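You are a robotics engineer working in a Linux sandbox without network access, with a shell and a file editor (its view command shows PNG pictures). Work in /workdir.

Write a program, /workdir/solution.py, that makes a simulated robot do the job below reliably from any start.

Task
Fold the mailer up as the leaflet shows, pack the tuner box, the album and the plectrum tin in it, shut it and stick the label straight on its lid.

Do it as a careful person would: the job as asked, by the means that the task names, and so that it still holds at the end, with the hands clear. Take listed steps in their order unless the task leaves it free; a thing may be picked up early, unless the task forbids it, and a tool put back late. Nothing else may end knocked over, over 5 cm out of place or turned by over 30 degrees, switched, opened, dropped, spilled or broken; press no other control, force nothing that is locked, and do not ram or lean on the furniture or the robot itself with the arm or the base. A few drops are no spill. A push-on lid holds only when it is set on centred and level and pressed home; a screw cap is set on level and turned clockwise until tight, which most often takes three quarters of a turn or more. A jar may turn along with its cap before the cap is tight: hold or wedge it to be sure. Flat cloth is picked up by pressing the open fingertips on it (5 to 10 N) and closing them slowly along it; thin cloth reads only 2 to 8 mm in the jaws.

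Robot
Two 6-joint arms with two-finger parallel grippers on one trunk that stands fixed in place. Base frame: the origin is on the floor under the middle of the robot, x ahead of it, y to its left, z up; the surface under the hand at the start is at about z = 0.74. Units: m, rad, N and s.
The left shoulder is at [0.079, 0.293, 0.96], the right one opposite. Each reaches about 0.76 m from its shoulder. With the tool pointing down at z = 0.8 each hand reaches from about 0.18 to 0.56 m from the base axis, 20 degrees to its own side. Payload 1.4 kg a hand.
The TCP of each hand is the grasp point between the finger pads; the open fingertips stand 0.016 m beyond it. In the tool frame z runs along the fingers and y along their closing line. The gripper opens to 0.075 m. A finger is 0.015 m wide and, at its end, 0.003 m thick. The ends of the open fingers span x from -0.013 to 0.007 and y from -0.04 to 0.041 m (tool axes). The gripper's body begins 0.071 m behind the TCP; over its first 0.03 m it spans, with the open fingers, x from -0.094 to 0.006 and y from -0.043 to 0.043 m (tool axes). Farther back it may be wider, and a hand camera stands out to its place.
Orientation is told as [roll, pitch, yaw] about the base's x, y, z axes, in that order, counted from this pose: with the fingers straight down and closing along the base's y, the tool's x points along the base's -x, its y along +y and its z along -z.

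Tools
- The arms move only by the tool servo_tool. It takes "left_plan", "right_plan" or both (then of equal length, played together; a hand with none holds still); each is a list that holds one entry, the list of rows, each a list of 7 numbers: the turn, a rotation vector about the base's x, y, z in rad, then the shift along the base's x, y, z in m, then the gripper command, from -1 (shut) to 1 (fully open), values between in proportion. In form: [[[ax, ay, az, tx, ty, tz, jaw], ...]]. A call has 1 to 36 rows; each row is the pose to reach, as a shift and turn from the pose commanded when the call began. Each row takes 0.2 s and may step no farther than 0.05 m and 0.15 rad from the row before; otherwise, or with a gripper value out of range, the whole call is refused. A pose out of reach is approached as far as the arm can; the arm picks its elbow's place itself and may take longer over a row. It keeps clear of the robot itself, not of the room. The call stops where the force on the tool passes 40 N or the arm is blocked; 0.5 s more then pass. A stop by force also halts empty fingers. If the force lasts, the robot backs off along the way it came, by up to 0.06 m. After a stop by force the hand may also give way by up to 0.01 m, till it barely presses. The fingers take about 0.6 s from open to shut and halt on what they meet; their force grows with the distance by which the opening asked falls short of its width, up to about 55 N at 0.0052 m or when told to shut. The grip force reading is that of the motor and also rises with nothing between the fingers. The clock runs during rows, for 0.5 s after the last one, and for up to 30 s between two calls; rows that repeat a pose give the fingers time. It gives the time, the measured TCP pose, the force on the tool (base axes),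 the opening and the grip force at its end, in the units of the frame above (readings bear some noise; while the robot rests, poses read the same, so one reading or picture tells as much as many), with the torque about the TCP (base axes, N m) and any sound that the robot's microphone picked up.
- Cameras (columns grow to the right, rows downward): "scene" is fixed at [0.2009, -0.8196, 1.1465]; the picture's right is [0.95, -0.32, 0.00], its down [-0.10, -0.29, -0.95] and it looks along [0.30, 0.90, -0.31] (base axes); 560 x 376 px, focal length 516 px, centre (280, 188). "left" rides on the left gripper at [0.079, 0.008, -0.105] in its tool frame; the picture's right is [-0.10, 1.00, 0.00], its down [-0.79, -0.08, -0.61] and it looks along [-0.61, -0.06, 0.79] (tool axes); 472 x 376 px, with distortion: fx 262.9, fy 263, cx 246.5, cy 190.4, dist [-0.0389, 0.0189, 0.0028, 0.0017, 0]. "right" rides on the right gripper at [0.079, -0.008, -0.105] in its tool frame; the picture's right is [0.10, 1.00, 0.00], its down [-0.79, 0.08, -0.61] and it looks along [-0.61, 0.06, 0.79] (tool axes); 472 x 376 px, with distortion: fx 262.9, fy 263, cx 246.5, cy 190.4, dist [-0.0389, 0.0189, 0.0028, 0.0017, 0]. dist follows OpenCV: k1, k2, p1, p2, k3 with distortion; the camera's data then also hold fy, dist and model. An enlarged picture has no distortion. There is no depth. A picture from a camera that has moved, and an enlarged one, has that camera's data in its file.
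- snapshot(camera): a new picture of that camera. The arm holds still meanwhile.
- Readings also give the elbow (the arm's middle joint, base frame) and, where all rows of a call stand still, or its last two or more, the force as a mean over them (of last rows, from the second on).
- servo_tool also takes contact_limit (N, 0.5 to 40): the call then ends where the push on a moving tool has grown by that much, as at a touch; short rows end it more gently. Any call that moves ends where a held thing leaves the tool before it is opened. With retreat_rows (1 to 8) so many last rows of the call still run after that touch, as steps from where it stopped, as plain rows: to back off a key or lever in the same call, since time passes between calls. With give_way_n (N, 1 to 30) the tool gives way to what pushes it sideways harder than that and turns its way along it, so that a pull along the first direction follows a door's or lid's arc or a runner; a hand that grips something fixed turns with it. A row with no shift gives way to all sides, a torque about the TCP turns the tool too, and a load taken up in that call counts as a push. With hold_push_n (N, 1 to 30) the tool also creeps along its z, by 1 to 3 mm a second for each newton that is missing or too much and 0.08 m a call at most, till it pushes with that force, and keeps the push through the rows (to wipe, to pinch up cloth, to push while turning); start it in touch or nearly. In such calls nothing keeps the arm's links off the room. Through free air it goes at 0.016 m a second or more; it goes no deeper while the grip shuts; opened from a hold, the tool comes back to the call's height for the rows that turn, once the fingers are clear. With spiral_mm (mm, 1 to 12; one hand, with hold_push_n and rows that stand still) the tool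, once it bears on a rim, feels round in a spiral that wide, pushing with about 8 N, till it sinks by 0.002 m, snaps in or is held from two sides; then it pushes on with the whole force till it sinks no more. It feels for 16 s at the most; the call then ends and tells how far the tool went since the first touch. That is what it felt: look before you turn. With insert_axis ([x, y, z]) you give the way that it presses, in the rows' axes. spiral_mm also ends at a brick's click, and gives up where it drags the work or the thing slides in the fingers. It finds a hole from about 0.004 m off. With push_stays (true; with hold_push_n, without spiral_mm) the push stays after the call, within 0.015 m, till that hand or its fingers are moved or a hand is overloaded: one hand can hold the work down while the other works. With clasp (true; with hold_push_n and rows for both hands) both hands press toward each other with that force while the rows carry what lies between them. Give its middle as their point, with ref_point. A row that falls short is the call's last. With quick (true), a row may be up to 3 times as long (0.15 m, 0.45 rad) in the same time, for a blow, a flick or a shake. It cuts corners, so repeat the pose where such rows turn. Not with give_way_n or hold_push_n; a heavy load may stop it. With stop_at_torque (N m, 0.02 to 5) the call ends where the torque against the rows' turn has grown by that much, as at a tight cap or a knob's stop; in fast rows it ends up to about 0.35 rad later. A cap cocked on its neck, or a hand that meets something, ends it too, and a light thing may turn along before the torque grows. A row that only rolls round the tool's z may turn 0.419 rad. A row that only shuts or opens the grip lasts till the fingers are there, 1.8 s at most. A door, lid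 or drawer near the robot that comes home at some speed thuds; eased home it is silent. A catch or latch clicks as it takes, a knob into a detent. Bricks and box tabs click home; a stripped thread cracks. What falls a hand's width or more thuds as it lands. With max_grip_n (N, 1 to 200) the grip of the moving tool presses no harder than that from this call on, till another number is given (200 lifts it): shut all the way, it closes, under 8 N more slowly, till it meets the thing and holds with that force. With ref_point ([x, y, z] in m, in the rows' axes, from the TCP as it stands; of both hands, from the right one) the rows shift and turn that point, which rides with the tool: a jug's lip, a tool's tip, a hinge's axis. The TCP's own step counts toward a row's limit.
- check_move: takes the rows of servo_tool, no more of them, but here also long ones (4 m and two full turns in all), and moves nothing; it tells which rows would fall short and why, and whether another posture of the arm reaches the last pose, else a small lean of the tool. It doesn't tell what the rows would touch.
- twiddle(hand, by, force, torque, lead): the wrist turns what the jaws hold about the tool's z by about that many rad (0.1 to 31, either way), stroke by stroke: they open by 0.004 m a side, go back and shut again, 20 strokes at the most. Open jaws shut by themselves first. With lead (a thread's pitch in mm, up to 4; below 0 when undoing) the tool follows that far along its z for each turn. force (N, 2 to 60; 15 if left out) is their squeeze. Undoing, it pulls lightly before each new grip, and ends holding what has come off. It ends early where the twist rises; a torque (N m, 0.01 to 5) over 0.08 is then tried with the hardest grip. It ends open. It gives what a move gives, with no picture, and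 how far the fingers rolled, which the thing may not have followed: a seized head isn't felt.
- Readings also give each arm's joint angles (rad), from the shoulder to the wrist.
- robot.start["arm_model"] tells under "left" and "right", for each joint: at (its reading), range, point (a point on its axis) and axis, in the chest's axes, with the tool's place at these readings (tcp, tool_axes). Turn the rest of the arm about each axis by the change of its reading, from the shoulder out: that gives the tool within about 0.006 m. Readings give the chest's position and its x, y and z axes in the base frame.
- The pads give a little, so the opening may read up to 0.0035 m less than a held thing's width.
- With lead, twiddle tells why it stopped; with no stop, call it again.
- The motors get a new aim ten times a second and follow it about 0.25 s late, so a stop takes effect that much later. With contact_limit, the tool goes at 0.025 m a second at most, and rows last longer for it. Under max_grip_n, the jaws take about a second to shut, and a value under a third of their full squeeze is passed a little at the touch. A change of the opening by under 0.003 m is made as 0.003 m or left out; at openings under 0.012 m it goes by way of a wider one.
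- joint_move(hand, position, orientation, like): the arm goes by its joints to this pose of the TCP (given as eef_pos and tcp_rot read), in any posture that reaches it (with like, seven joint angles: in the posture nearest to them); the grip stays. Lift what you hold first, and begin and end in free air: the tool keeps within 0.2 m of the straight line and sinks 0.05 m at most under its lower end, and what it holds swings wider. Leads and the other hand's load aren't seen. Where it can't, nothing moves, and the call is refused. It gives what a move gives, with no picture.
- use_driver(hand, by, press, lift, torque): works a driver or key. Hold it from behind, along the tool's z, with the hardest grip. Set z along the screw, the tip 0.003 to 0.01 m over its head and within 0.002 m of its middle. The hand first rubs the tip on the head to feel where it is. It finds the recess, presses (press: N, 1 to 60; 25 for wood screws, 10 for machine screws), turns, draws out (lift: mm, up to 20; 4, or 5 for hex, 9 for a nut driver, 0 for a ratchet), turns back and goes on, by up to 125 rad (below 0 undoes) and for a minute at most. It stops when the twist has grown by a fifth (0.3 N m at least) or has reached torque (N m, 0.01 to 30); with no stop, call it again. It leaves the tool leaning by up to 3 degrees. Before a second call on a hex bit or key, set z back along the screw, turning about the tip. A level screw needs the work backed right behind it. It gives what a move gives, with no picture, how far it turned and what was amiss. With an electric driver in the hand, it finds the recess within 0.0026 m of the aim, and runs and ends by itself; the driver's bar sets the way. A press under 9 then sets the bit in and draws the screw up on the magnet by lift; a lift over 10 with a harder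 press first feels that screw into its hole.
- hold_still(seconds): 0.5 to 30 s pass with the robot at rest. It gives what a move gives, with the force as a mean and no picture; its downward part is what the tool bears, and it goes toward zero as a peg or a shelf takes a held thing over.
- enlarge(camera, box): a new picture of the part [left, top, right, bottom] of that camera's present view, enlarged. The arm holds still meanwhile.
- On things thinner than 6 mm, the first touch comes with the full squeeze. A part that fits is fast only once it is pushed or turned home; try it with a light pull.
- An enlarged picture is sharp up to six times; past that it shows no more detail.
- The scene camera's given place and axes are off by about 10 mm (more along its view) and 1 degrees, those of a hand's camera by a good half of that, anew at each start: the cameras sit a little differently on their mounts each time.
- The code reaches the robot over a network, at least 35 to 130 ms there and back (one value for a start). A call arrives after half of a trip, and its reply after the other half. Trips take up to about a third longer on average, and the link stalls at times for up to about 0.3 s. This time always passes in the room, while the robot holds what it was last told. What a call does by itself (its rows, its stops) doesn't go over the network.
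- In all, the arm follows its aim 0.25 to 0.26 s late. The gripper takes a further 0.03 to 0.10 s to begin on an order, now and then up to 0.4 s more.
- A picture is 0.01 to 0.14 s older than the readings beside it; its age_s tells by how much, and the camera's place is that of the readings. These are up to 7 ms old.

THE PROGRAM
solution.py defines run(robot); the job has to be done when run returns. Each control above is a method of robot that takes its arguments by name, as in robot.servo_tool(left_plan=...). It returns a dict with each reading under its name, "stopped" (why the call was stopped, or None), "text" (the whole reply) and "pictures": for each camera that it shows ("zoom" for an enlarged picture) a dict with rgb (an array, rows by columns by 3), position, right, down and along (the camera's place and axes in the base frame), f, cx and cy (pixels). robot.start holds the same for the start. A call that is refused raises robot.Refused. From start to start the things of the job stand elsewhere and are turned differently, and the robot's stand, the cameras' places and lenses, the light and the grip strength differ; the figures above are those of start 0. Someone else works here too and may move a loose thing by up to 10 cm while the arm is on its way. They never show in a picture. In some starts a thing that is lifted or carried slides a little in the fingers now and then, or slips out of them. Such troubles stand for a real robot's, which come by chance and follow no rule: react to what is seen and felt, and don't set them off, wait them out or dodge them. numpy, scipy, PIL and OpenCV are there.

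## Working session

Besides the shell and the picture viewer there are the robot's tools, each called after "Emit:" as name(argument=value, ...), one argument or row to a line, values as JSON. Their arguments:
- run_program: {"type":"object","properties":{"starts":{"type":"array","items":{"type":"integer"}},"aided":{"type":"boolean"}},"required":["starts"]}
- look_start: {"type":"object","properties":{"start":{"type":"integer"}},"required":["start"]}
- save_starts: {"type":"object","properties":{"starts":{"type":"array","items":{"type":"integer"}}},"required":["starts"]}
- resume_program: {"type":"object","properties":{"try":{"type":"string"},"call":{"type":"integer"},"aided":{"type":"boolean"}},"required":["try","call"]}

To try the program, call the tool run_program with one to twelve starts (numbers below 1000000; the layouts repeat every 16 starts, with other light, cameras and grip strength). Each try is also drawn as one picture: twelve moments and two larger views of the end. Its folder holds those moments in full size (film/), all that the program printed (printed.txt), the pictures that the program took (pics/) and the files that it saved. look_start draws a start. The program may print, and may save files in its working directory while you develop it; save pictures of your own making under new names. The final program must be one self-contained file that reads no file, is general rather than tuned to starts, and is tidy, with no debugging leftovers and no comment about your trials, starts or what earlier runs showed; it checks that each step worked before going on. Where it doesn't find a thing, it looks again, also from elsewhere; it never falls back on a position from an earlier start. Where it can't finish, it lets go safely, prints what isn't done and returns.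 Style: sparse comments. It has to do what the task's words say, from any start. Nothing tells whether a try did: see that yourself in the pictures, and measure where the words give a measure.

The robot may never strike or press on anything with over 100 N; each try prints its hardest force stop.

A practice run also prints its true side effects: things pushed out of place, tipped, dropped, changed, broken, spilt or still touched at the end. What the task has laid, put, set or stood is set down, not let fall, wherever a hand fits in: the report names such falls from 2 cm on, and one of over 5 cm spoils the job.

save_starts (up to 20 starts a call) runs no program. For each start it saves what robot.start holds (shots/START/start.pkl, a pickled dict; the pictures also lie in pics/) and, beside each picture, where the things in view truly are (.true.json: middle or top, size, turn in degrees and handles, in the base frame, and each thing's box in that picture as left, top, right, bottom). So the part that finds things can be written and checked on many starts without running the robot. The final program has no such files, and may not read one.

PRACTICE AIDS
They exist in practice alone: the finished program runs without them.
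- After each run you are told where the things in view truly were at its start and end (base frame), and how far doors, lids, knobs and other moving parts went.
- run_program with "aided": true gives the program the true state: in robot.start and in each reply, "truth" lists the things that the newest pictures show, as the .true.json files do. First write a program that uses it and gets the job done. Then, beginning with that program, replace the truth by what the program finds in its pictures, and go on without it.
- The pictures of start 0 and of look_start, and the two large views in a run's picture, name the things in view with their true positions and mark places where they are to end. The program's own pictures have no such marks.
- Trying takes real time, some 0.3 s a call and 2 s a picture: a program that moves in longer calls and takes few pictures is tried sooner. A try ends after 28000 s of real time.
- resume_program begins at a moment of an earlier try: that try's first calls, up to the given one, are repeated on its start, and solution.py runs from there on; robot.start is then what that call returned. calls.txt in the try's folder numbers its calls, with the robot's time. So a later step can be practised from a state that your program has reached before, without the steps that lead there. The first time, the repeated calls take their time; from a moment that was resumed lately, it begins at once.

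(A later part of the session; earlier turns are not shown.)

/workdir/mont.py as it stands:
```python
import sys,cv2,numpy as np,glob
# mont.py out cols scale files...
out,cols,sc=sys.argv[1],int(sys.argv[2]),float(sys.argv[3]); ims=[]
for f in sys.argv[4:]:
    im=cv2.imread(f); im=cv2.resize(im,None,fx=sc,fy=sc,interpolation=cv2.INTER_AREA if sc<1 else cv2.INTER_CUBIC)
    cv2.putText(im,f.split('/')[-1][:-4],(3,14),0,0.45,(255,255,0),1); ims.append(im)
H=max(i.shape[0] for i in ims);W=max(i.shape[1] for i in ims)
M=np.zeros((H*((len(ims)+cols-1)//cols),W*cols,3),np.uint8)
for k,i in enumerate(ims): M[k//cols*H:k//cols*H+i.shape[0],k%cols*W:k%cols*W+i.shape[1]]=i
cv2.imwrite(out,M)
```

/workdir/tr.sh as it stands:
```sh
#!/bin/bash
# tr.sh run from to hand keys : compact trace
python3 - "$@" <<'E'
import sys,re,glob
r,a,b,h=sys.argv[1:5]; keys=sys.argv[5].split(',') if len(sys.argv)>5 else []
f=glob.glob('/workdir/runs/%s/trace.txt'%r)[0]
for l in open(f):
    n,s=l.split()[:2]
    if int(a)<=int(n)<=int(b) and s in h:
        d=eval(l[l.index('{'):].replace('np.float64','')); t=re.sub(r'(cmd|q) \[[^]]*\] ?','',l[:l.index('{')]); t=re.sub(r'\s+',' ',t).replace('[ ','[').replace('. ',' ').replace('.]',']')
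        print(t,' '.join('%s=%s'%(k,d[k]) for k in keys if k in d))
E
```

Emit:
run_program(
  starts=[3,12,5,11],
  aided=true,
)

```text
start 3: the program ran to its end; ended at 1409 s after 673 calls; force stops 1, the hardest at 40 N; side effects: none; picture: runs/078_start3/film.png
truly, at the start (base frame, m): mailer middle [0.364, -0.008, 0.741], turned -90.0 degrees; tuner box middle [0.432, 0.293, 0.749], turned 22.0 degrees; mailer inside top [0.368, -0.008, 0.743], turned -90.0 degrees; album middle [0.573, 0.24, 0.748], turned 86.0 degrees; plectrum tin middle [0.256, 0.31, 0.748], turned -111.0 degrees; label middle [0.484, -0.266, 0.815], turned -97.0 degrees; mailer front wall middle [0.266, -0.007, 0.741], turned to 0.0 degrees (shut 90.0, open 0.0); mailer right front ear middle [0.266, -0.142, 0.741], turned to -0.0 degrees (shut 90.0, open 0.0); mailer left inner wall middle [0.365, 0.201, 0.741], turned to 0.0 degrees (shut 90.0, open 0.0); mailer right outer wall middle [0.362, -0.148, 0.741], turned to 0.0 degrees (shut 90.0, open 0.0); mailer left wall top middle [0.365, 0.167, 0.741], turned to 0.0 degrees (shut 90.0, open 0.0); mailer right wall top middle [0.362, -0.183, 0.741], turned to 0.0 degrees (shut 90.0, open 0.0); mailer left outer wall middle [0.365, 0.132, 0.741], turned to 0.0 degrees (shut 90.0, open 0.0); mailer left front ear middle [0.268, 0.128, 0.741], turned to -0.0 degrees (shut 90.0, open 0.0); mailer right inner wall middle [0.362, -0.217, 0.741], turned to 0.0 degrees (shut 90.0, open 0.0); mailer back wall middle [0.462, -0.009, 0.741], turned to -0.0 degrees (shut 90.0, open 0.0)
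truly, at the end (base frame, m): mailer middle [0.36, 0.007, 0.741], turned -95.0 degrees; tuner box middle [0.353, -0.039, 0.752], turned -96.0 degrees; mailer inside top [0.364, 0.007, 0.743], turned -95.0 degrees; album middle [0.355, 0.04, 0.767], turned -94.0 degrees; plectrum tin middle [0.356, 0.058, 0.751], turned -95.0 degrees; label middle [0.484, -0.266, 0.815], turned -97.0 degrees; mailer tuck flap middle [0.435, 0.0, 0.962], turned to -1.5 degrees (shut 90.0, open 0.0); mailer lid middle [0.43, 0.0, 0.869], turned to -1.4 degrees (shut 90.0, open 0.0); mailer left wall top middle [0.37, 0.112, 0.805], turned to 80.3 degrees (shut 90.0, open 0.0); mailer front wall middle [0.294, 0.013, 0.773], turned to 89.9 degrees (shut 90.0, open 0.0); mailer left lid wing middle [0.442, 0.12, 0.871], turned to -1.4 degrees (shut 90.0, open 0.0); mailer right wall top middle [0.35, -0.098, 0.805], turned to 80.0 degrees (shut 90.0, open 0.0); mailer left inner wall middle [0.37, 0.108, 0.775], turned to 99.0 degrees (shut 90.0, open 0.0); mailer left outer wall middle [0.37, 0.115, 0.773], turned to 89.6 degrees (shut 90.0, open 0.0); mailer right lid wing middle [0.419, -0.12, 0.871], turned to 0.4 degrees (shut 90.0, open 0.0); label feeder middle [0.51, -0.269, 0.777], turned -97.0 degrees
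truly, parts that move: mailer front wall turns from 90 (shut) to 0 (open) degrees: 0 at the start, 0 to 147.1 on the way, 89.9 at the end; mailer right front ear turns from 90 (shut) to 0 (open) degrees: -0 at the start, -26.1 to 151.6 on the way, 89.6 at the end; mailer left inner wall turns from 90 (shut) to 0 (open) degrees: 0 at the start, 0 to 107.9 on the way, 99 at the end; mailer right outer wall turns from 90 (shut) to 0 (open) degrees: 0 at the start, 0 to 90.4 on the way, 89.6 at the end; mailer left wall top turns from 90 (shut) to 0 (open) degrees: 0 at the start, 0 to 98.1 on the way, 80.3 at the end; mailer right wall top turns from 90 (shut) to 0 (open) degrees: 0 at the start, 0 to 98.2 on the way, 80 at the end; mailer left outer wall turns from 90 (shut) to 0 (open) degrees: 0 at the start, 0 to 90.4 on the way, 89.6 at the end; mailer left front ear turns from 90 (shut) to 0 (open) degrees: -0 at the start, -26.1 to 143.3 on the way, 89.6 at the end
STOPPED at 12 pack the plectrum tin the plectrum tin was not found

start 12: the program ran to its end; ended at 1600 s after 758 calls; force stops 0; side effects: none; picture: runs/078_start12/film.png
truly, at the start (base frame, m): mailer middle [0.352, -0.069, 0.741], turned -92.0 degrees; tuner box middle [0.377, 0.244, 0.749], turned 17.0 degrees; mailer inside top [0.356, -0.069, 0.743], turned -92.0 degrees; album middle [0.518, 0.217, 0.748], turned -145.0 degrees; plectrum tin middle [0.254, 0.236, 0.748], turned 54.0 degrees; label middle [0.497, -0.344, 0.815], turned -101.0 degrees; mailer front wall middle [0.255, -0.066, 0.741], turned to 0.0 degrees (shut 90.0, open 0.0); mailer right outer wall middle [0.347, -0.209, 0.741], turned to 0.0 degrees (shut 90.0, open 0.0); mailer right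 front ear middle [0.251, -0.201, 0.741], turned to -0.0 degrees (shut 90.0, open 0.0); mailer right wall top middle [0.346, -0.244, 0.741], turned to 0.0 degrees (shut 90.0, open 0.0); mailer left inner wall middle [0.359, 0.14, 0.741], turned to 0.0 degrees (shut 90.0, open 0.0); mailer left wall top middle [0.358, 0.106, 0.741], turned to 0.0 degrees (shut 90.0, open 0.0); mailer back wall middle [0.45, -0.073, 0.741], turned to -0.0 degrees (shut 90.0, open 0.0); mailer left front ear middle [0.26, 0.069, 0.741], turned to -0.0 degrees (shut 90.0, open 0.0); mailer right inner wall middle [0.345, -0.278, 0.741], turned to 0.0 degrees (shut 90.0, open 0.0); mailer right back ear middle [0.444, -0.207, 0.741], turned to 0.0 degrees (shut 90.0, open 0.0)
truly, at the end (base frame, m): label middle [0.369, -0.011, 0.804], turned -91.0 degrees; mailer left wall top middle [0.373, 0.115, 0.805], turned to 80.6 degrees (shut 90.0, open 0.0); mailer right wall top middle [0.365, -0.095, 0.805], turned to 80.0 degrees (shut 90.0, open 0.0); mailer left lid wing middle [0.373, 0.106, 0.779], turned to 92.5 degrees (shut 90.0, open 0.0); mailer left outer wall middle [0.374, 0.119, 0.773], turned to 89.6 degrees (shut 90.0, open 0.0); mailer left inner wall middle [0.373, 0.112, 0.775], turned to 98.6 degrees (shut 90.0, open 0.0); mailer right lid wing middle [0.365, -0.085, 0.779], turned to 93.0 degrees (shut 90.0, open 0.0); mailer right outer wall middle [0.364, -0.098, 0.773], turned to 89.6 degrees (shut 90.0, open 0.0); mailer right inner wall middle [0.365, -0.091, 0.775], turned to 99.2 degrees (shut 90.0, open 0.0); mailer lid middle [0.369, 0.01, 0.802], turned to 90.9 degrees (shut 90.0, open 0.0); mailer front wall middle [0.302, 0.013, 0.773], turned to 89.2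 degrees (shut 90.0, open 0.0); mailer tuck flap middle [0.305, 0.013, 0.772], turned to 88.8 degrees (shut 90.0, open 0.0)
truly, parts that move: mailer front wall turns from 90 (shut) to 0 (open) degrees: 0 at the start, 0 to 146.5 on the way, 89.2 at the end; mailer right outer wall turns from 90 (shut) to 0 (open) degrees: 0 at the start, 0 to 90.4 on the way, 89.6 at the end; mailer right front ear turns from 90 (shut) to 0 (open) degrees: -0 at the start, -24.1 to 146.8 on the way, 89.6 at the end; mailer right wall top turns from 90 (shut) to 0 (open) degrees: 0 at the start, 0 to 98.2 on the way, 80 at the end; mailer left inner wall turns from 90 (shut) to 0 (open) degrees: 0 at the start, 0 to 110.4 on the way, 98.6 at the end; mailer left wall top turns from 90 (shut) to 0 (open) degrees: 0 at the start, 0 to 99.1 on the way, 80.6 at the end; mailer back wall turns from 90 (shut) to 0 (open) degrees: -0 at the start, -0 to 147.8 on the way, 91.2 at the end; mailer left front ear turns from 90 (shut) to 0 (open) degrees: -0 at the start, -24.1 to 138.7 on the way, 89.6 at the end
DONE 18

start 5: the program ran to its end; ended at 1611 s after 758 calls; force stops 0; side effects: none; picture: runs/078_start5/film.png
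truly, at the start (base frame, m): mailer middle [0.324, -0.086, 0.741], turned -91.0 degrees; tuner box middle [0.447, 0.259, 0.749], turned -147.0 degrees; mailer inside top [0.328, -0.086, 0.743], turned -91.0 degrees; album middle [0.515, 0.158, 0.748], turned -170.0 degrees; plectrum tin middle [0.26, 0.208, 0.748], turned -129.0 degrees; label middle [0.468, -0.363, 0.815], turned -78.0 degrees; mailer left front ear middle [0.229, 0.05, 0.741], turned to -0.0 degrees (shut 90.0, open 0.0); mailer left wall top middle [0.326, 0.088, 0.741], turned to 0.0 degrees (shut 90.0, open 0.0); mailer left outer wall middle [0.325, 0.054, 0.741], turned to 0.0 degrees (shut 90.0, open 0.0); mailer left inner wall middle [0.326, 0.123, 0.741], turned to 0.0 degrees (shut 90.0, open 0.0); mailer right outer wall middle [0.322, -0.226, 0.741], turned to 0.0 degrees (shut 90.0, open 0.0); mailer front wall middle [0.226, -0.085, 0.741], turned to 0.0 degrees (shut 90.0, open 0.0); mailer right front ear middle [0.225, -0.22, 0.741], turned to -0.0 degrees (shut 90.0, open 0.0); mailer right wall top middle [0.321, -0.261, 0.741], turned to 0.0 degrees (shut 90.0, open 0.0); mailer back wall middle [0.422, -0.088, 0.741], turned to -0.0 degrees (shut 90.0, open 0.0); mailer right back ear middle [0.419, -0.222, 0.741], turned to 0.0 degrees (shut 90.0, open 0.0)
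truly, at the end (base frame, m): label middle [0.348, 0.005, 0.804], turned -93.0 degrees; mailer right wall top middle [0.342, -0.081, 0.805], turned to 79.8 degrees (shut 90.0, open 0.0); mailer left wall top middle [0.354, 0.13, 0.805], turned to 81.3 degrees (shut 90.0, open 0.0); mailer right lid wing middle [0.342, -0.071, 0.779], turned to 93.0 degrees (shut 90.0, open 0.0); mailer right outer wall middle [0.342, -0.084, 0.773], turned to 89.7 degrees (shut 90.0, open 0.0); mailer right inner wall middle [0.342, -0.077, 0.775], turned to 99.5 degrees (shut 90.0, open 0.0); mailer left front ear middle [0.317, 0.131, 0.772], turned to 89.6 degrees (shut 90.0, open 0.0); mailer left lid wing middle [0.353, 0.12, 0.779], turned to 92.8 degrees (shut 90.0, open 0.0); mailer left outer wall middle [0.354, 0.133, 0.773], turned to 89.6 degrees (shut 90.0, open 0.0); mailer left inner wall middle [0.354, 0.126, 0.774], turned to 98.0 degrees (shut 90.0, open 0.0); mailer lid middle [0.348, 0.024, 0.802], turned to 90.9 degrees (shut 90.0, open 0.0); mailer front wall middle [0.281, 0.028, 0.773], turned to 89.2 degrees (shut 90.0, open 0.0); mailer tuck flap middle [0.284, 0.028, 0.772], turned to 88.7 degrees (shut 90.0, open 0.0); label feeder middle [0.493, -0.358, 0.777], turned -78.0 degrees
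truly, parts that move: mailer left front ear turns from 90 (shut) to 0 (open) degrees: -0 at the start, -24.4 to 146.8 on the way, 89.6 at the end; mailer left wall top turns from 90 (shut) to 0 (open) degrees: 0 at the start, 0 to 98.3 on the way, 81.3 at the end; mailer left outer wall turns from 90 (shut) to 0 (open) degrees: 0 at the start, -0.1 to 90.4 on the way, 89.6 at the end; mailer left inner wall turns from 90 (shut) to 0 (open) degrees: 0 at the start, -0.1 to 109.8 on the way, 98 at the end; mailer right outer wall turns from 90 (shut) to 0 (open) degrees: 0 at the start, 0 to 90.4 on the way, 89.7 at the end; mailer front wall turns from 90 (shut) to 0 (open) degrees: 0 at the start, 0 to 146.6 on the way, 89.2 at the end; mailer right front ear turns from 90 (shut) to 0 (open) degrees: -0 at the start, -24.4 to 149.2 on the way, 89.6 at the end; mailer right wall top turns from 90 (shut) to 0 (open) degrees: 0 at the start, 0 to 98.1 on the way, 79.8 at the end
DONE 18

start 11: the program ran to its end; ended at 1601 s after 766 calls; force stops 2, the hardest at 40 N; side effects: none; picture: runs/078_start11/film.png
truly, at the start (base frame, m): mailer middle [0.451, 0.023, 0.741], turned -124.0 degrees; tuner box middle [0.515, 0.325, 0.749], turned -86.0 degrees; mailer inside top [0.454, 0.021, 0.743], turned -124.0 degrees; album middle [0.69, 0.208, 0.748], turned -127.0 degrees; plectrum tin middle [0.363, 0.254, 0.748], turned 112.0 degrees; label middle [0.523, -0.302, 0.815], turned -99.0 degrees; mailer right wall top middle [0.352, -0.121, 0.741], turned to 0.0 degrees (shut 90.0, open 0.0); mailer right outer wall middle [0.372, -0.092, 0.741], turned to 0.0 degrees (shut 90.0, open 0.0); mailer right inner wall middle [0.333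, -0.15, 0.741], turned to 0.0 degrees (shut 90.0, open 0.0); mailer right front ear middle [0.295, -0.034, 0.741], turned to -0.0 degrees (shut 90.0, open 0.0); mailer right back ear middle [0.455, -0.143, 0.741], turned to 0.0 degrees (shut 90.0, open 0.0); mailer left front ear middle [0.447, 0.189, 0.741], turned to -0.0 degrees (shut 90.0, open 0.0); mailer front wall middle [0.37, 0.078, 0.741], turned to 0.0 degrees (shut 90.0, open 0.0); mailer back wall middle [0.532, -0.032, 0.741], turned to -0.0 degrees (shut 90.0, open 0.0); mailer right lid wing middle [0.545, -0.187, 0.741], turned to 0.0 degrees (shut 90.0, open 0.0); mailer left outer wall middle [0.53, 0.139, 0.741], turned to 0.0 degrees (shut 90.0, open 0.0)
truly, at the end (base frame, m): mailer middle [0.334, 0.014, 0.741], turned -93.0 degrees; plectrum tin middle [0.324, 0.063, 0.751], turned 90.0 degrees; label middle [0.523, -0.302, 0.815], turned -99.0 degrees; mailer left lid wing middle [0.335, 0.11, 0.822], turned to 92.4 degrees (shut 90.0, open 0.0); mailer tuck flap middle [0.266, 0.017, 0.865], turned to 58.7 degrees (shut 90.0, open 0.0); mailer right lid wing middle [0.326, -0.082, 0.822], turned to 92.3 degrees (shut 90.0, open 0.0); mailer left wall top middle [0.339, 0.119, 0.805], turned to 80.0 degrees (shut 90.0, open 0.0); mailer right wall top middle [0.329, -0.091, 0.805], turned to 80.0 degrees (shut 90.0, open 0.0); mailer lid middle [0.345, 0.014, 0.841], turned to 54.7 degrees (shut 90.0, open 0.0); mailer left outer wall middle [0.339, 0.123, 0.773], turned to 89.7 degrees (shut 90.0, open 0.0); mailer left inner wall middle [0.339, 0.115, 0.775], turned to 99.2 degrees (shut 90.0, open 0.0); mailer right outer wall middle [0.329, -0.094, 0.773], turned to 89.7 degrees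 (shut 90.0, open 0.0); mailer front wall middle [0.268, 0.017, 0.773], turned to 91.0 degrees (shut 90.0, open 0.0); mailer back wall middle [0.4, 0.011, 0.773], turned to 91.2 degrees (shut 90.0, open 0.0)
truly, parts that move: mailer right wall top turns from 90 (shut) to 0 (open) degrees: 0 at the start, 0 to 98.2 on the way, 80 at the end; mailer right outer wall turns from 90 (shut) to 0 (open) degrees: 0 at the start, 0 to 90.4 on the way, 89.7 at the end; mailer right inner wall turns from 90 (shut) to 0 (open) degrees: 0 at the start, 0 to 111 on the way, 99.3 at the end; mailer right front ear turns from 90 (shut) to 0 (open) degrees: -0 at the start, -16.1 to 150.1 on the way, 89.6 at the end; mailer right back ear turns from 90 (shut) to 0 (open) degrees: 0 at the start, -13.2 to 159 on the way, 89.6 at the end; mailer left front ear turns from 90 (shut) to 0 (open) degrees: -0 at the start, -16.1 to 141.3 on the way, 89.6 at the end; mailer front wall turns from 90 (shut) to 0 (open) degrees: 0 at the start, 0 to 143.5 on the way, 91 at the end; mailer back wall turns from 90 (shut) to 0 (open) degrees: -0 at the start, -0 to 147.3 on the way, 91.2 at the end
STOPPED at 15 shut the lid the lid isn't shut
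```

```bash
cd /workdir; python3 rep.py 078
```

```text
##### 078_start11
[1] item tuner box 0.69829416 0.36
[2] !! call 65 stopped: stopped in row 2 (left hand): force at 40 N (the readings are from after the stop); the commanded pose is now the mea
[9] !! call 420 stopped: stopped in row 6 (right hand): force at 40 N (the readings are from after the stop); the commanded pose is now the me
[13] == 13 pack the plectrum tin | call 526 t 1124 | (0.350 0.031 -4) tuner [ -3 -38 12] -89/0 album [ -5 -33 29] -90/0 plect [-14 47 11] -88/0
[13] look 540 3 share 0.48 moved [-6. 6.] 1.7 err [-1.4 -0.7] 0.8
[13] look 563 3 share 0.39 moved [-2. -1.] 0.8 err [-0.3 -1. ] 0.6
[15] FAILED: the lid isn't shut
[15] FAILED: the lid isn't shut
[15] FAILED: the lid isn't shut
[15] FAILED: the lid isn't shut
[15] STOPPED at 15 shut the lid the lid isn't shut
##### 078_start12
[8] !! call 397 stopped: stopped in row 1 (left hand): the held thing left the tool
[9] !! call 449 stopped: stopped in row 1 (right hand): the held thing left the tool
[9] !! call 450 stopped: stopped in row 1 (right hand): the held thing left the tool
[13] == 13 pack the plectrum tin | call 556 t 1137 | (0.376 0.011 -1) tuner [-11 -35 12] 85/0 album [ -4 -32 29] 88/0 plect [-8 46 11] -90/0
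[15] proud -6.94
[16] held label [-1.9 -1.4 2.5] [ 0.4 -0.1 -0.5] 0.23 0.56
[17] == 17 stick the label on | call 726 t 1530 |
[18] == 18 smooth the label | call 758 t 1600 |
##### 078_start3
[1] item tuner box 0.6717328 0.46
[5] plan front_ear_plan r 0 [173 170 170 1 0 12 10 16 1 0]
[5] plan front_ear_plan r 0 [173 170 170 1 0 12 10 16 31 85]
[8] !! call 346 stopped: stopped in row 1 (right hand): force at 40 N (the readings are from after the stop); the commanded pose is now the me
[9] !! call 404 right hand out of reach, : row 5 (row 5: the arm would meet the robot's body; short by 0.012 m and 0.035 rad)
[9] !! call 411 right hand out of reach, : row 6 (row 6: the arm would meet the robot's body; short by 0.01 m and 0.035 rad)
[9] FAILED: a side wall didn't click home
[9] !! call 450 stopped: stopped in row 2 (right hand): the held thing left the tool
[10] !! call 481 stopped: stopped in row 10 (left hand): the held thing left the tool
[12] item plectrum tin 0.09093116 0.22
[12] item plectrum tin 0.044569038 0.11
[12] item plectrum tin 0.066267096 0.09
[12] item plectrum tin 0.0 0.0
[12] item plectrum tin 0.0 0.0
[12] item plectrum tin 0.0246654 0.07
[12] item plectrum tin 0.0 0.0
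[12] FAILED: the plectrum tin was not found
[12] item plectrum tin 0.065897584 0.1
[12] item plectrum tin 0.0 0.0
[12] item plectrum tin 0.0 0.0
[12] item plectrum tin 0.046829063 0.04
[12] item plectrum tin 0.0 0.0
[12] FAILED: the plectrum tin was not found
[12] item plectrum tin 0.055074975 0.07
[12] item plectrum tin 0.0 0.0
[12] item plectrum tin 0.0 0.0
[12] item plectrum tin 0.05500901 0.1
[12] item plectrum tin 0.0 0.0
[12] FAILED: the plectrum tin was not found
[12] item plectrum tin 0.058301207 0.07
[12] item plectrum tin 0.0 0.0
[12] item plectrum tin 0.0 0.0
[12] item plectrum tin 0.06489189 0.08
[12] item plectrum tin 0.0 0.0
[12] FAILED: the plectrum tin was not found
[12] STOPPED at 12 pack the plectrum tin the plectrum tin was not found
##### 078_start5
[1] item album 0.36390597 0.35
[2] item tuner box 0.11705091 0.55
[4] plan back_plan l 0 [ 0 0 0 0 2 2 0 2 3 1 1 9 0 3 25 70 127 2]
[6] look 295 3 share 0.74 moved [1. 6.] 0.3 err [-0.2 -6.8] 0.0
[9] !! call 432 stopped: stopped in row 2 (right hand): the held thing left the tool
[13] == 13 pack the plectrum tin | call 540 t 1117 | (0.364 0.038 -3) tuner [ -6 -41 12] 89/0 album [ -6 -33 29] -90/0 plect [-12 39 11] -87/0
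[15] proud -6.65
[16] held label [ 0.9 3.1 -1.4] [ 0.1 1. -4.7] 0.21 0.85
[17] == 17 stick the label on | call 728 t 1542 |
[18] == 18 smooth the label | call 758 t 1611 |
```

```bash
cd /workdir; sed -n '/== 10 /,/FAILED/p' runs/078_start3/log.txt | cut -c1-170 | head -24; ./tr.sh 078_start3 540 560 l | cut -c1-130; R=runs/078_start3; python3 mont.py pics/m.png 4 0.75 $(ls $R/pics/*.png | awk -F/ '{n=substr($NF,1,3)+0; print n, $0}' | sort -n | tail -66 | head -12 | cut -d' ' -f2); ls $R/pics/*.png | tail -66 | head -12 | xargs -n1 basename | tr '\n' ' '; ls $R/shot*.pkl | tail -66 | head -12 | xargs -n1 basename | tr '\n' ' '
```

```text
== 10 lock the right side | call 467 t 1003 | (0.347 0.012 -4)
     item tuner box 0.99791527 0.86
  !! call 481 stopped: stopped in row 10 (left hand): the held thing left the tool; the commanded pose is now the measured one
     item tuner box 0.9862865 0.52
     item tuner box 1.0027992 0.85
     item tuner box 1.1166451 0.86
  look 515 3 share 0.68 moved [ 4. -2.] 2.3 err [3.3 0.5] 0.3 
== 11 pack the tuner box | call 515 t 1092 | (0.351 0.010 -2) tuner [ -2 -41  12] 89/0
     item album 1.0534074 0.63
     item album 1.056011 0.76
  look 541 3 share 0.68 moved [ 0. -0.] 0.2 err [2.8 0.5] 0.5 
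== 12 pack the album | call 541 t 1135 | (0.352 0.010 -2) tuner [ -2 -41  12] -90/0 album [  0 -37  29] -90/0
     item plectrum tin 1.1062739 0.62
     item plectrum tin 0.09093116 0.22
     item plectrum tin 0.044569038 0.11
     item plectrum tin 0.066267096 0.09
     item plectrum tin 0.0 0.0
     item plectrum tin 0.0 0.0
     item plectrum tin 0.0246654 0.07
     item plectrum tin 0.0 0.0
  FAILED: the plectrum tin was not found
542 l goal [-106.2 296 51.8] at [-113.6 294.7 50.6] push [0 0 0] F [0.2 -0.9 1.2] w 0.0713  
543 l goal [-106.2 296 51.8] at [-103.1 297.4 53.3] push [0 0 0] F [-0.1 -1.3 -0.4] w 0.0713  
544 l goal [-106.2 296 51.8] at [-108.3 295.9 53.1] push [0 0 0] F [-2.8 -0.9 0.6] w 0.0713  
546 l goal [-112.4 297 51.8] at [-117.4 294.8 54.6] push [0 0 0] F [2 -0.1 -0.3] w 0.0713  
547 l goal [-112.6 297 11.2] at [-117 296.9 9.7] push [0 0 0] F [-0.3 0.3 1.6] w 0.0713  
548 l goal [-112.6 297 11.2] at [-112.8 297.6 11.5] push [0 0 0] F [-0.7 -0.3 -1.5] w 0.0713  
549 l goal [-112.6 297 -1.8] at [-117 297.6 1.7] push [0 0 0] F [-1.8 0.6 12.6] w 0.0713  
550 l goal [-117 297.6 3.7] at [-112.3 298.5 7.3] push [0 0 0] F [1.2 0 -0.9] w 0.0713  
551 l goal [-117 297.6 3.7] at [-111.6 297.8 8 ] push [0 0 0] F [1.1 0.5 -0.9] w 0.0443  
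552 l goal [-117 297.6 43.7] at [-112.8 298.3 46.2] push [0 0 0] F [0.1 -0.7 -1.3] w 0.0443  
553 l goal [-2 201 96] at [-5.3 202.1 93.1] push [0 0 0] F [-1.8 1.5 -0.1] w 0.0443  
554 l goal [-2.2 47 96 ] at [-3.9 50 94.3] push [0 0 0] F [-2.1 2.3 0.1] w 0.0443  
555 l goal [-2.7 47 23 ] at [33.1 23.1 45.9] push [0 0 0] F [1.9 0.1 4.9] w 0.0443  
556 l goal [-2.7 47 20 ] at [0.9 45.9 17.2] push [0 0 0] F [-0.2 0.9 0.7] w 0.0443  
557 l goal [-2.7 47 20 ] at [-3.5 48.8 17.1] push [0 0 0] F [3.3 -1.3 -2.3] w 0.0443  
558 l goal [-2.7 47 20 ] at [-6.5 49.1 17.6] push [0 0 0] F [3 -1.5 -1.3] w 0.0443  
559 l goal [-2.7 47 20 ] at [-6.9 49.9 17.5] push [0 0 0] F [-0.2 0.5 -1.4] w 0.0443  
560 l goal [-2.7 47 7 ] at [-3.6 45.6 9.9] push [0 0 0] F [0.4 0.7 4.7] w 0.0443  
538_left.png 539_scene.png 543_left.png 562_left.png 564_zoom.png 565_zoom.png 566_zoom.png 568_left.png 589_left.png 591_zoom.png 592_zoom.png 593_zoom.png shot0487.pkl shot0488.pkl shot0492.pkl shot0511.pkl shot0513.pkl shot0514.pkl shot0515.pkl shot0517.pkl shot0537.pkl shot0539.pkl shot0540.pkl shot0541.pkl 
```

View /workdir/pics/m.png

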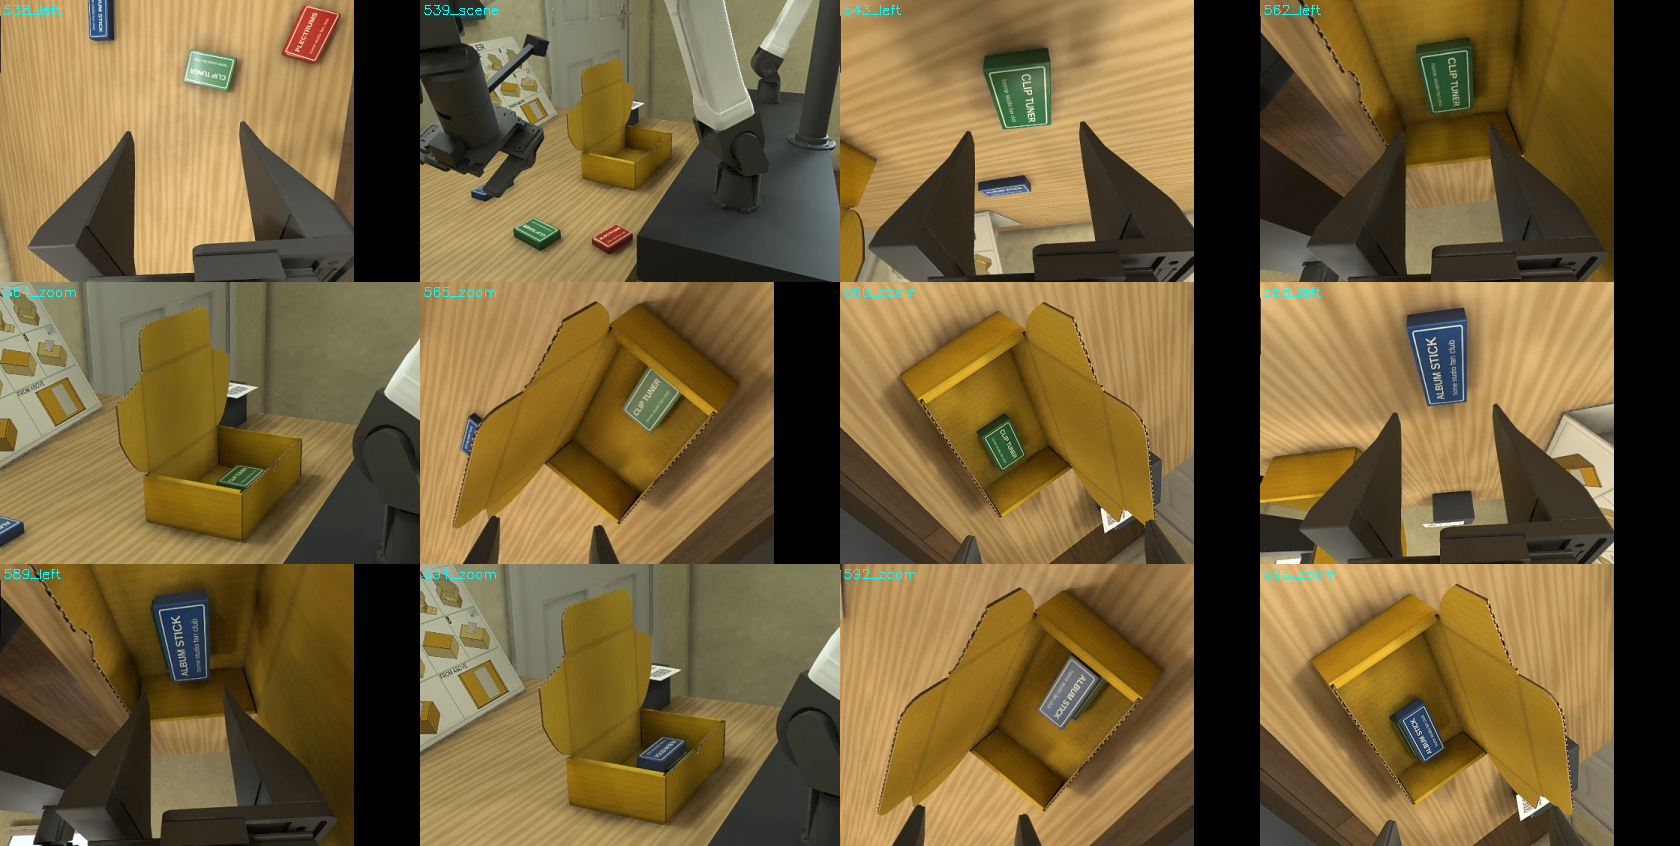

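```bash
cd /workdir; grep -E "^55[3-6] l" runs/078_start3/trace.txt | cut -c1-215 | sed 's/  */ /g'; sed -n '555,557p' runs/078_start3/calls.txt | cut -c1-300; python3 - <<'EOF'
import glob,re,numpy as np
for f in sorted(glob.glob('/workdir/runs/07[78]*/trace.txt')):
    o=[]
    for l in open(f):
        v=[np.array(x.split(),float) for x in re.findall(r'\[([^]]*)\]',l[:l.index('{')])]
        e=np.linalg.norm(v[0]-v[1])
        if e>22: o.append('%s%s:%.0f(q3 %.0f)'%(*l.split()[:2],e,v[5][2]))
    print(f.split('/')[-2],*o)
EOF
```

```text
553 l goal [ -2. 201. 96.] at [ -5.3 202.1 93.1] cmd [ 18.5 196.6 98.1] push [0. 0. 0.] F [-1.8 1.5 -0.1] w 0.0443 q [ 15.4 13.8 118.8 46.9 74.1 -76.5] {'top_l': 80.2, 'wing_l': -1.5, 'outer_l': 89.6, 'inner_
554 l goal [-2.2 47. 96. ] at [-3.9 50. 94.3] cmd [11.4 37. 97.5] push [0. 0. 0.] F [-2.1 2.3 0.1] w 0.0443 q [ 39.2 24.1 104.5 43.3 76.3 -52. ] {'top_l': 80.2, 'inner_l': 99.0, 'lid': -1.1, 'outer_l': 89.6,
555 l goal [-2.7 47. 23. ] at [33.1 23.1 45.9] cmd [ 3.6 42.5 14.8] push [0. 0. 0.] F [1.9 0.1 4.9] w 0.0443 q [ 39.4 30. 109.6 21.9 77.2 -50.7] {'back': 88.9, 'top_l': 80.3, 'bear_l': 89.6, 'inner_l': 99.0, 'o
556 l goal [-2.7 47. 20. ] at [ 0.9 45.9 17.2] cmd [ 3.5 42.6 11.8] push [0. 0. 0.] F [-0.2 0.9 0.7] w 0.0443 q [ 39.7 32.7 111.7 25.3 77.5 -50.6] {'inner_l': 99.0, 'outer_l': 89.6, 'top_l': 80.3, 'bear_l': 89
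555 1162.2 s servo_tool
556 1163.0 s servo_tool
557 1163.8 s servo_tool
077_start0 127l:27(q3 108) 128l:35(q3 105) 129l:34(q3 105) 158r:24(q3 87) 159r:33(q3 87) 255r:24(q3 112) 407r:32(q3 133) 455l:31(q3 131) 470l:27(q3 131) 528l:28(q3 141)
077_start12
077_start2 115r:22(q3 84) 116r:32(q3 84) 146r:29(q3 89) 147r:32(q3 86) 148r:31(q3 85) 403r:28(q3 133) 459l:39(q3 132)
077_start3 83l:24(q3 108) 84l:22(q3 107) 114r:31(q3 88) 115r:33(q3 88)
078_start11 103r:23(q3 101) 104r:30(q3 100) 105r:30(q3 100) 154r:22(q3 86) 155r:36(q3 82) 156r:35(q3 81) 384r:36(q3 132) 435l:35(q3 133) 667l:24(q3 68) 668l:25(q3 77) 707l:25(q3 79) 746l:26(q3 86)
078_start12 126l:23(q3 108) 127l:29(q3 106) 128l:28(q3 105) 156r:25(q3 93) 157r:32(q3 92) 408r:41(q3 130) 467l:34(q3 132) 682r:27(q3 152) 683r:27(q3 152)
078_start3 114r:23(q3 91) 115r:33(q3 90) 362r:25(q3 135) 461l:39(q3 134) 529l:29(q3 96) 555l:49(q3 110)
078_start5 139l:24(q3 121) 140l:30(q3 119) 141l:29(q3 119) 169r:33(q3 92) 190r:35(q3 58) 252l:22(q3 158) 385r:23(q3 130) 450l:36(q3 134)
```

```bash
cd /workdir && wc -l src/*.py && ls runs | tail -20
```

```text
    91 src/base.py
   190 src/dev.py
   115 src/fit.py
   255 src/folds.py
   137 src/hands.py
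   352 src/job.py
   114 src/label.py
    12 src/main.py
   238 src/motion.py
   200 src/plan.py
   217 src/table.py
   180 src/things.py
   300 src/vision.py
   172 src/world.py
  2573 total
068_start3
069_start3
070_start3
071_start3
072_start3
073_start3
074_start3
075_start3
076_start1
076_start11
076_start13
076_start5
077_start0
077_start12
077_start2
077_start3
078_start11
078_start12
078_start3
078_start5
```

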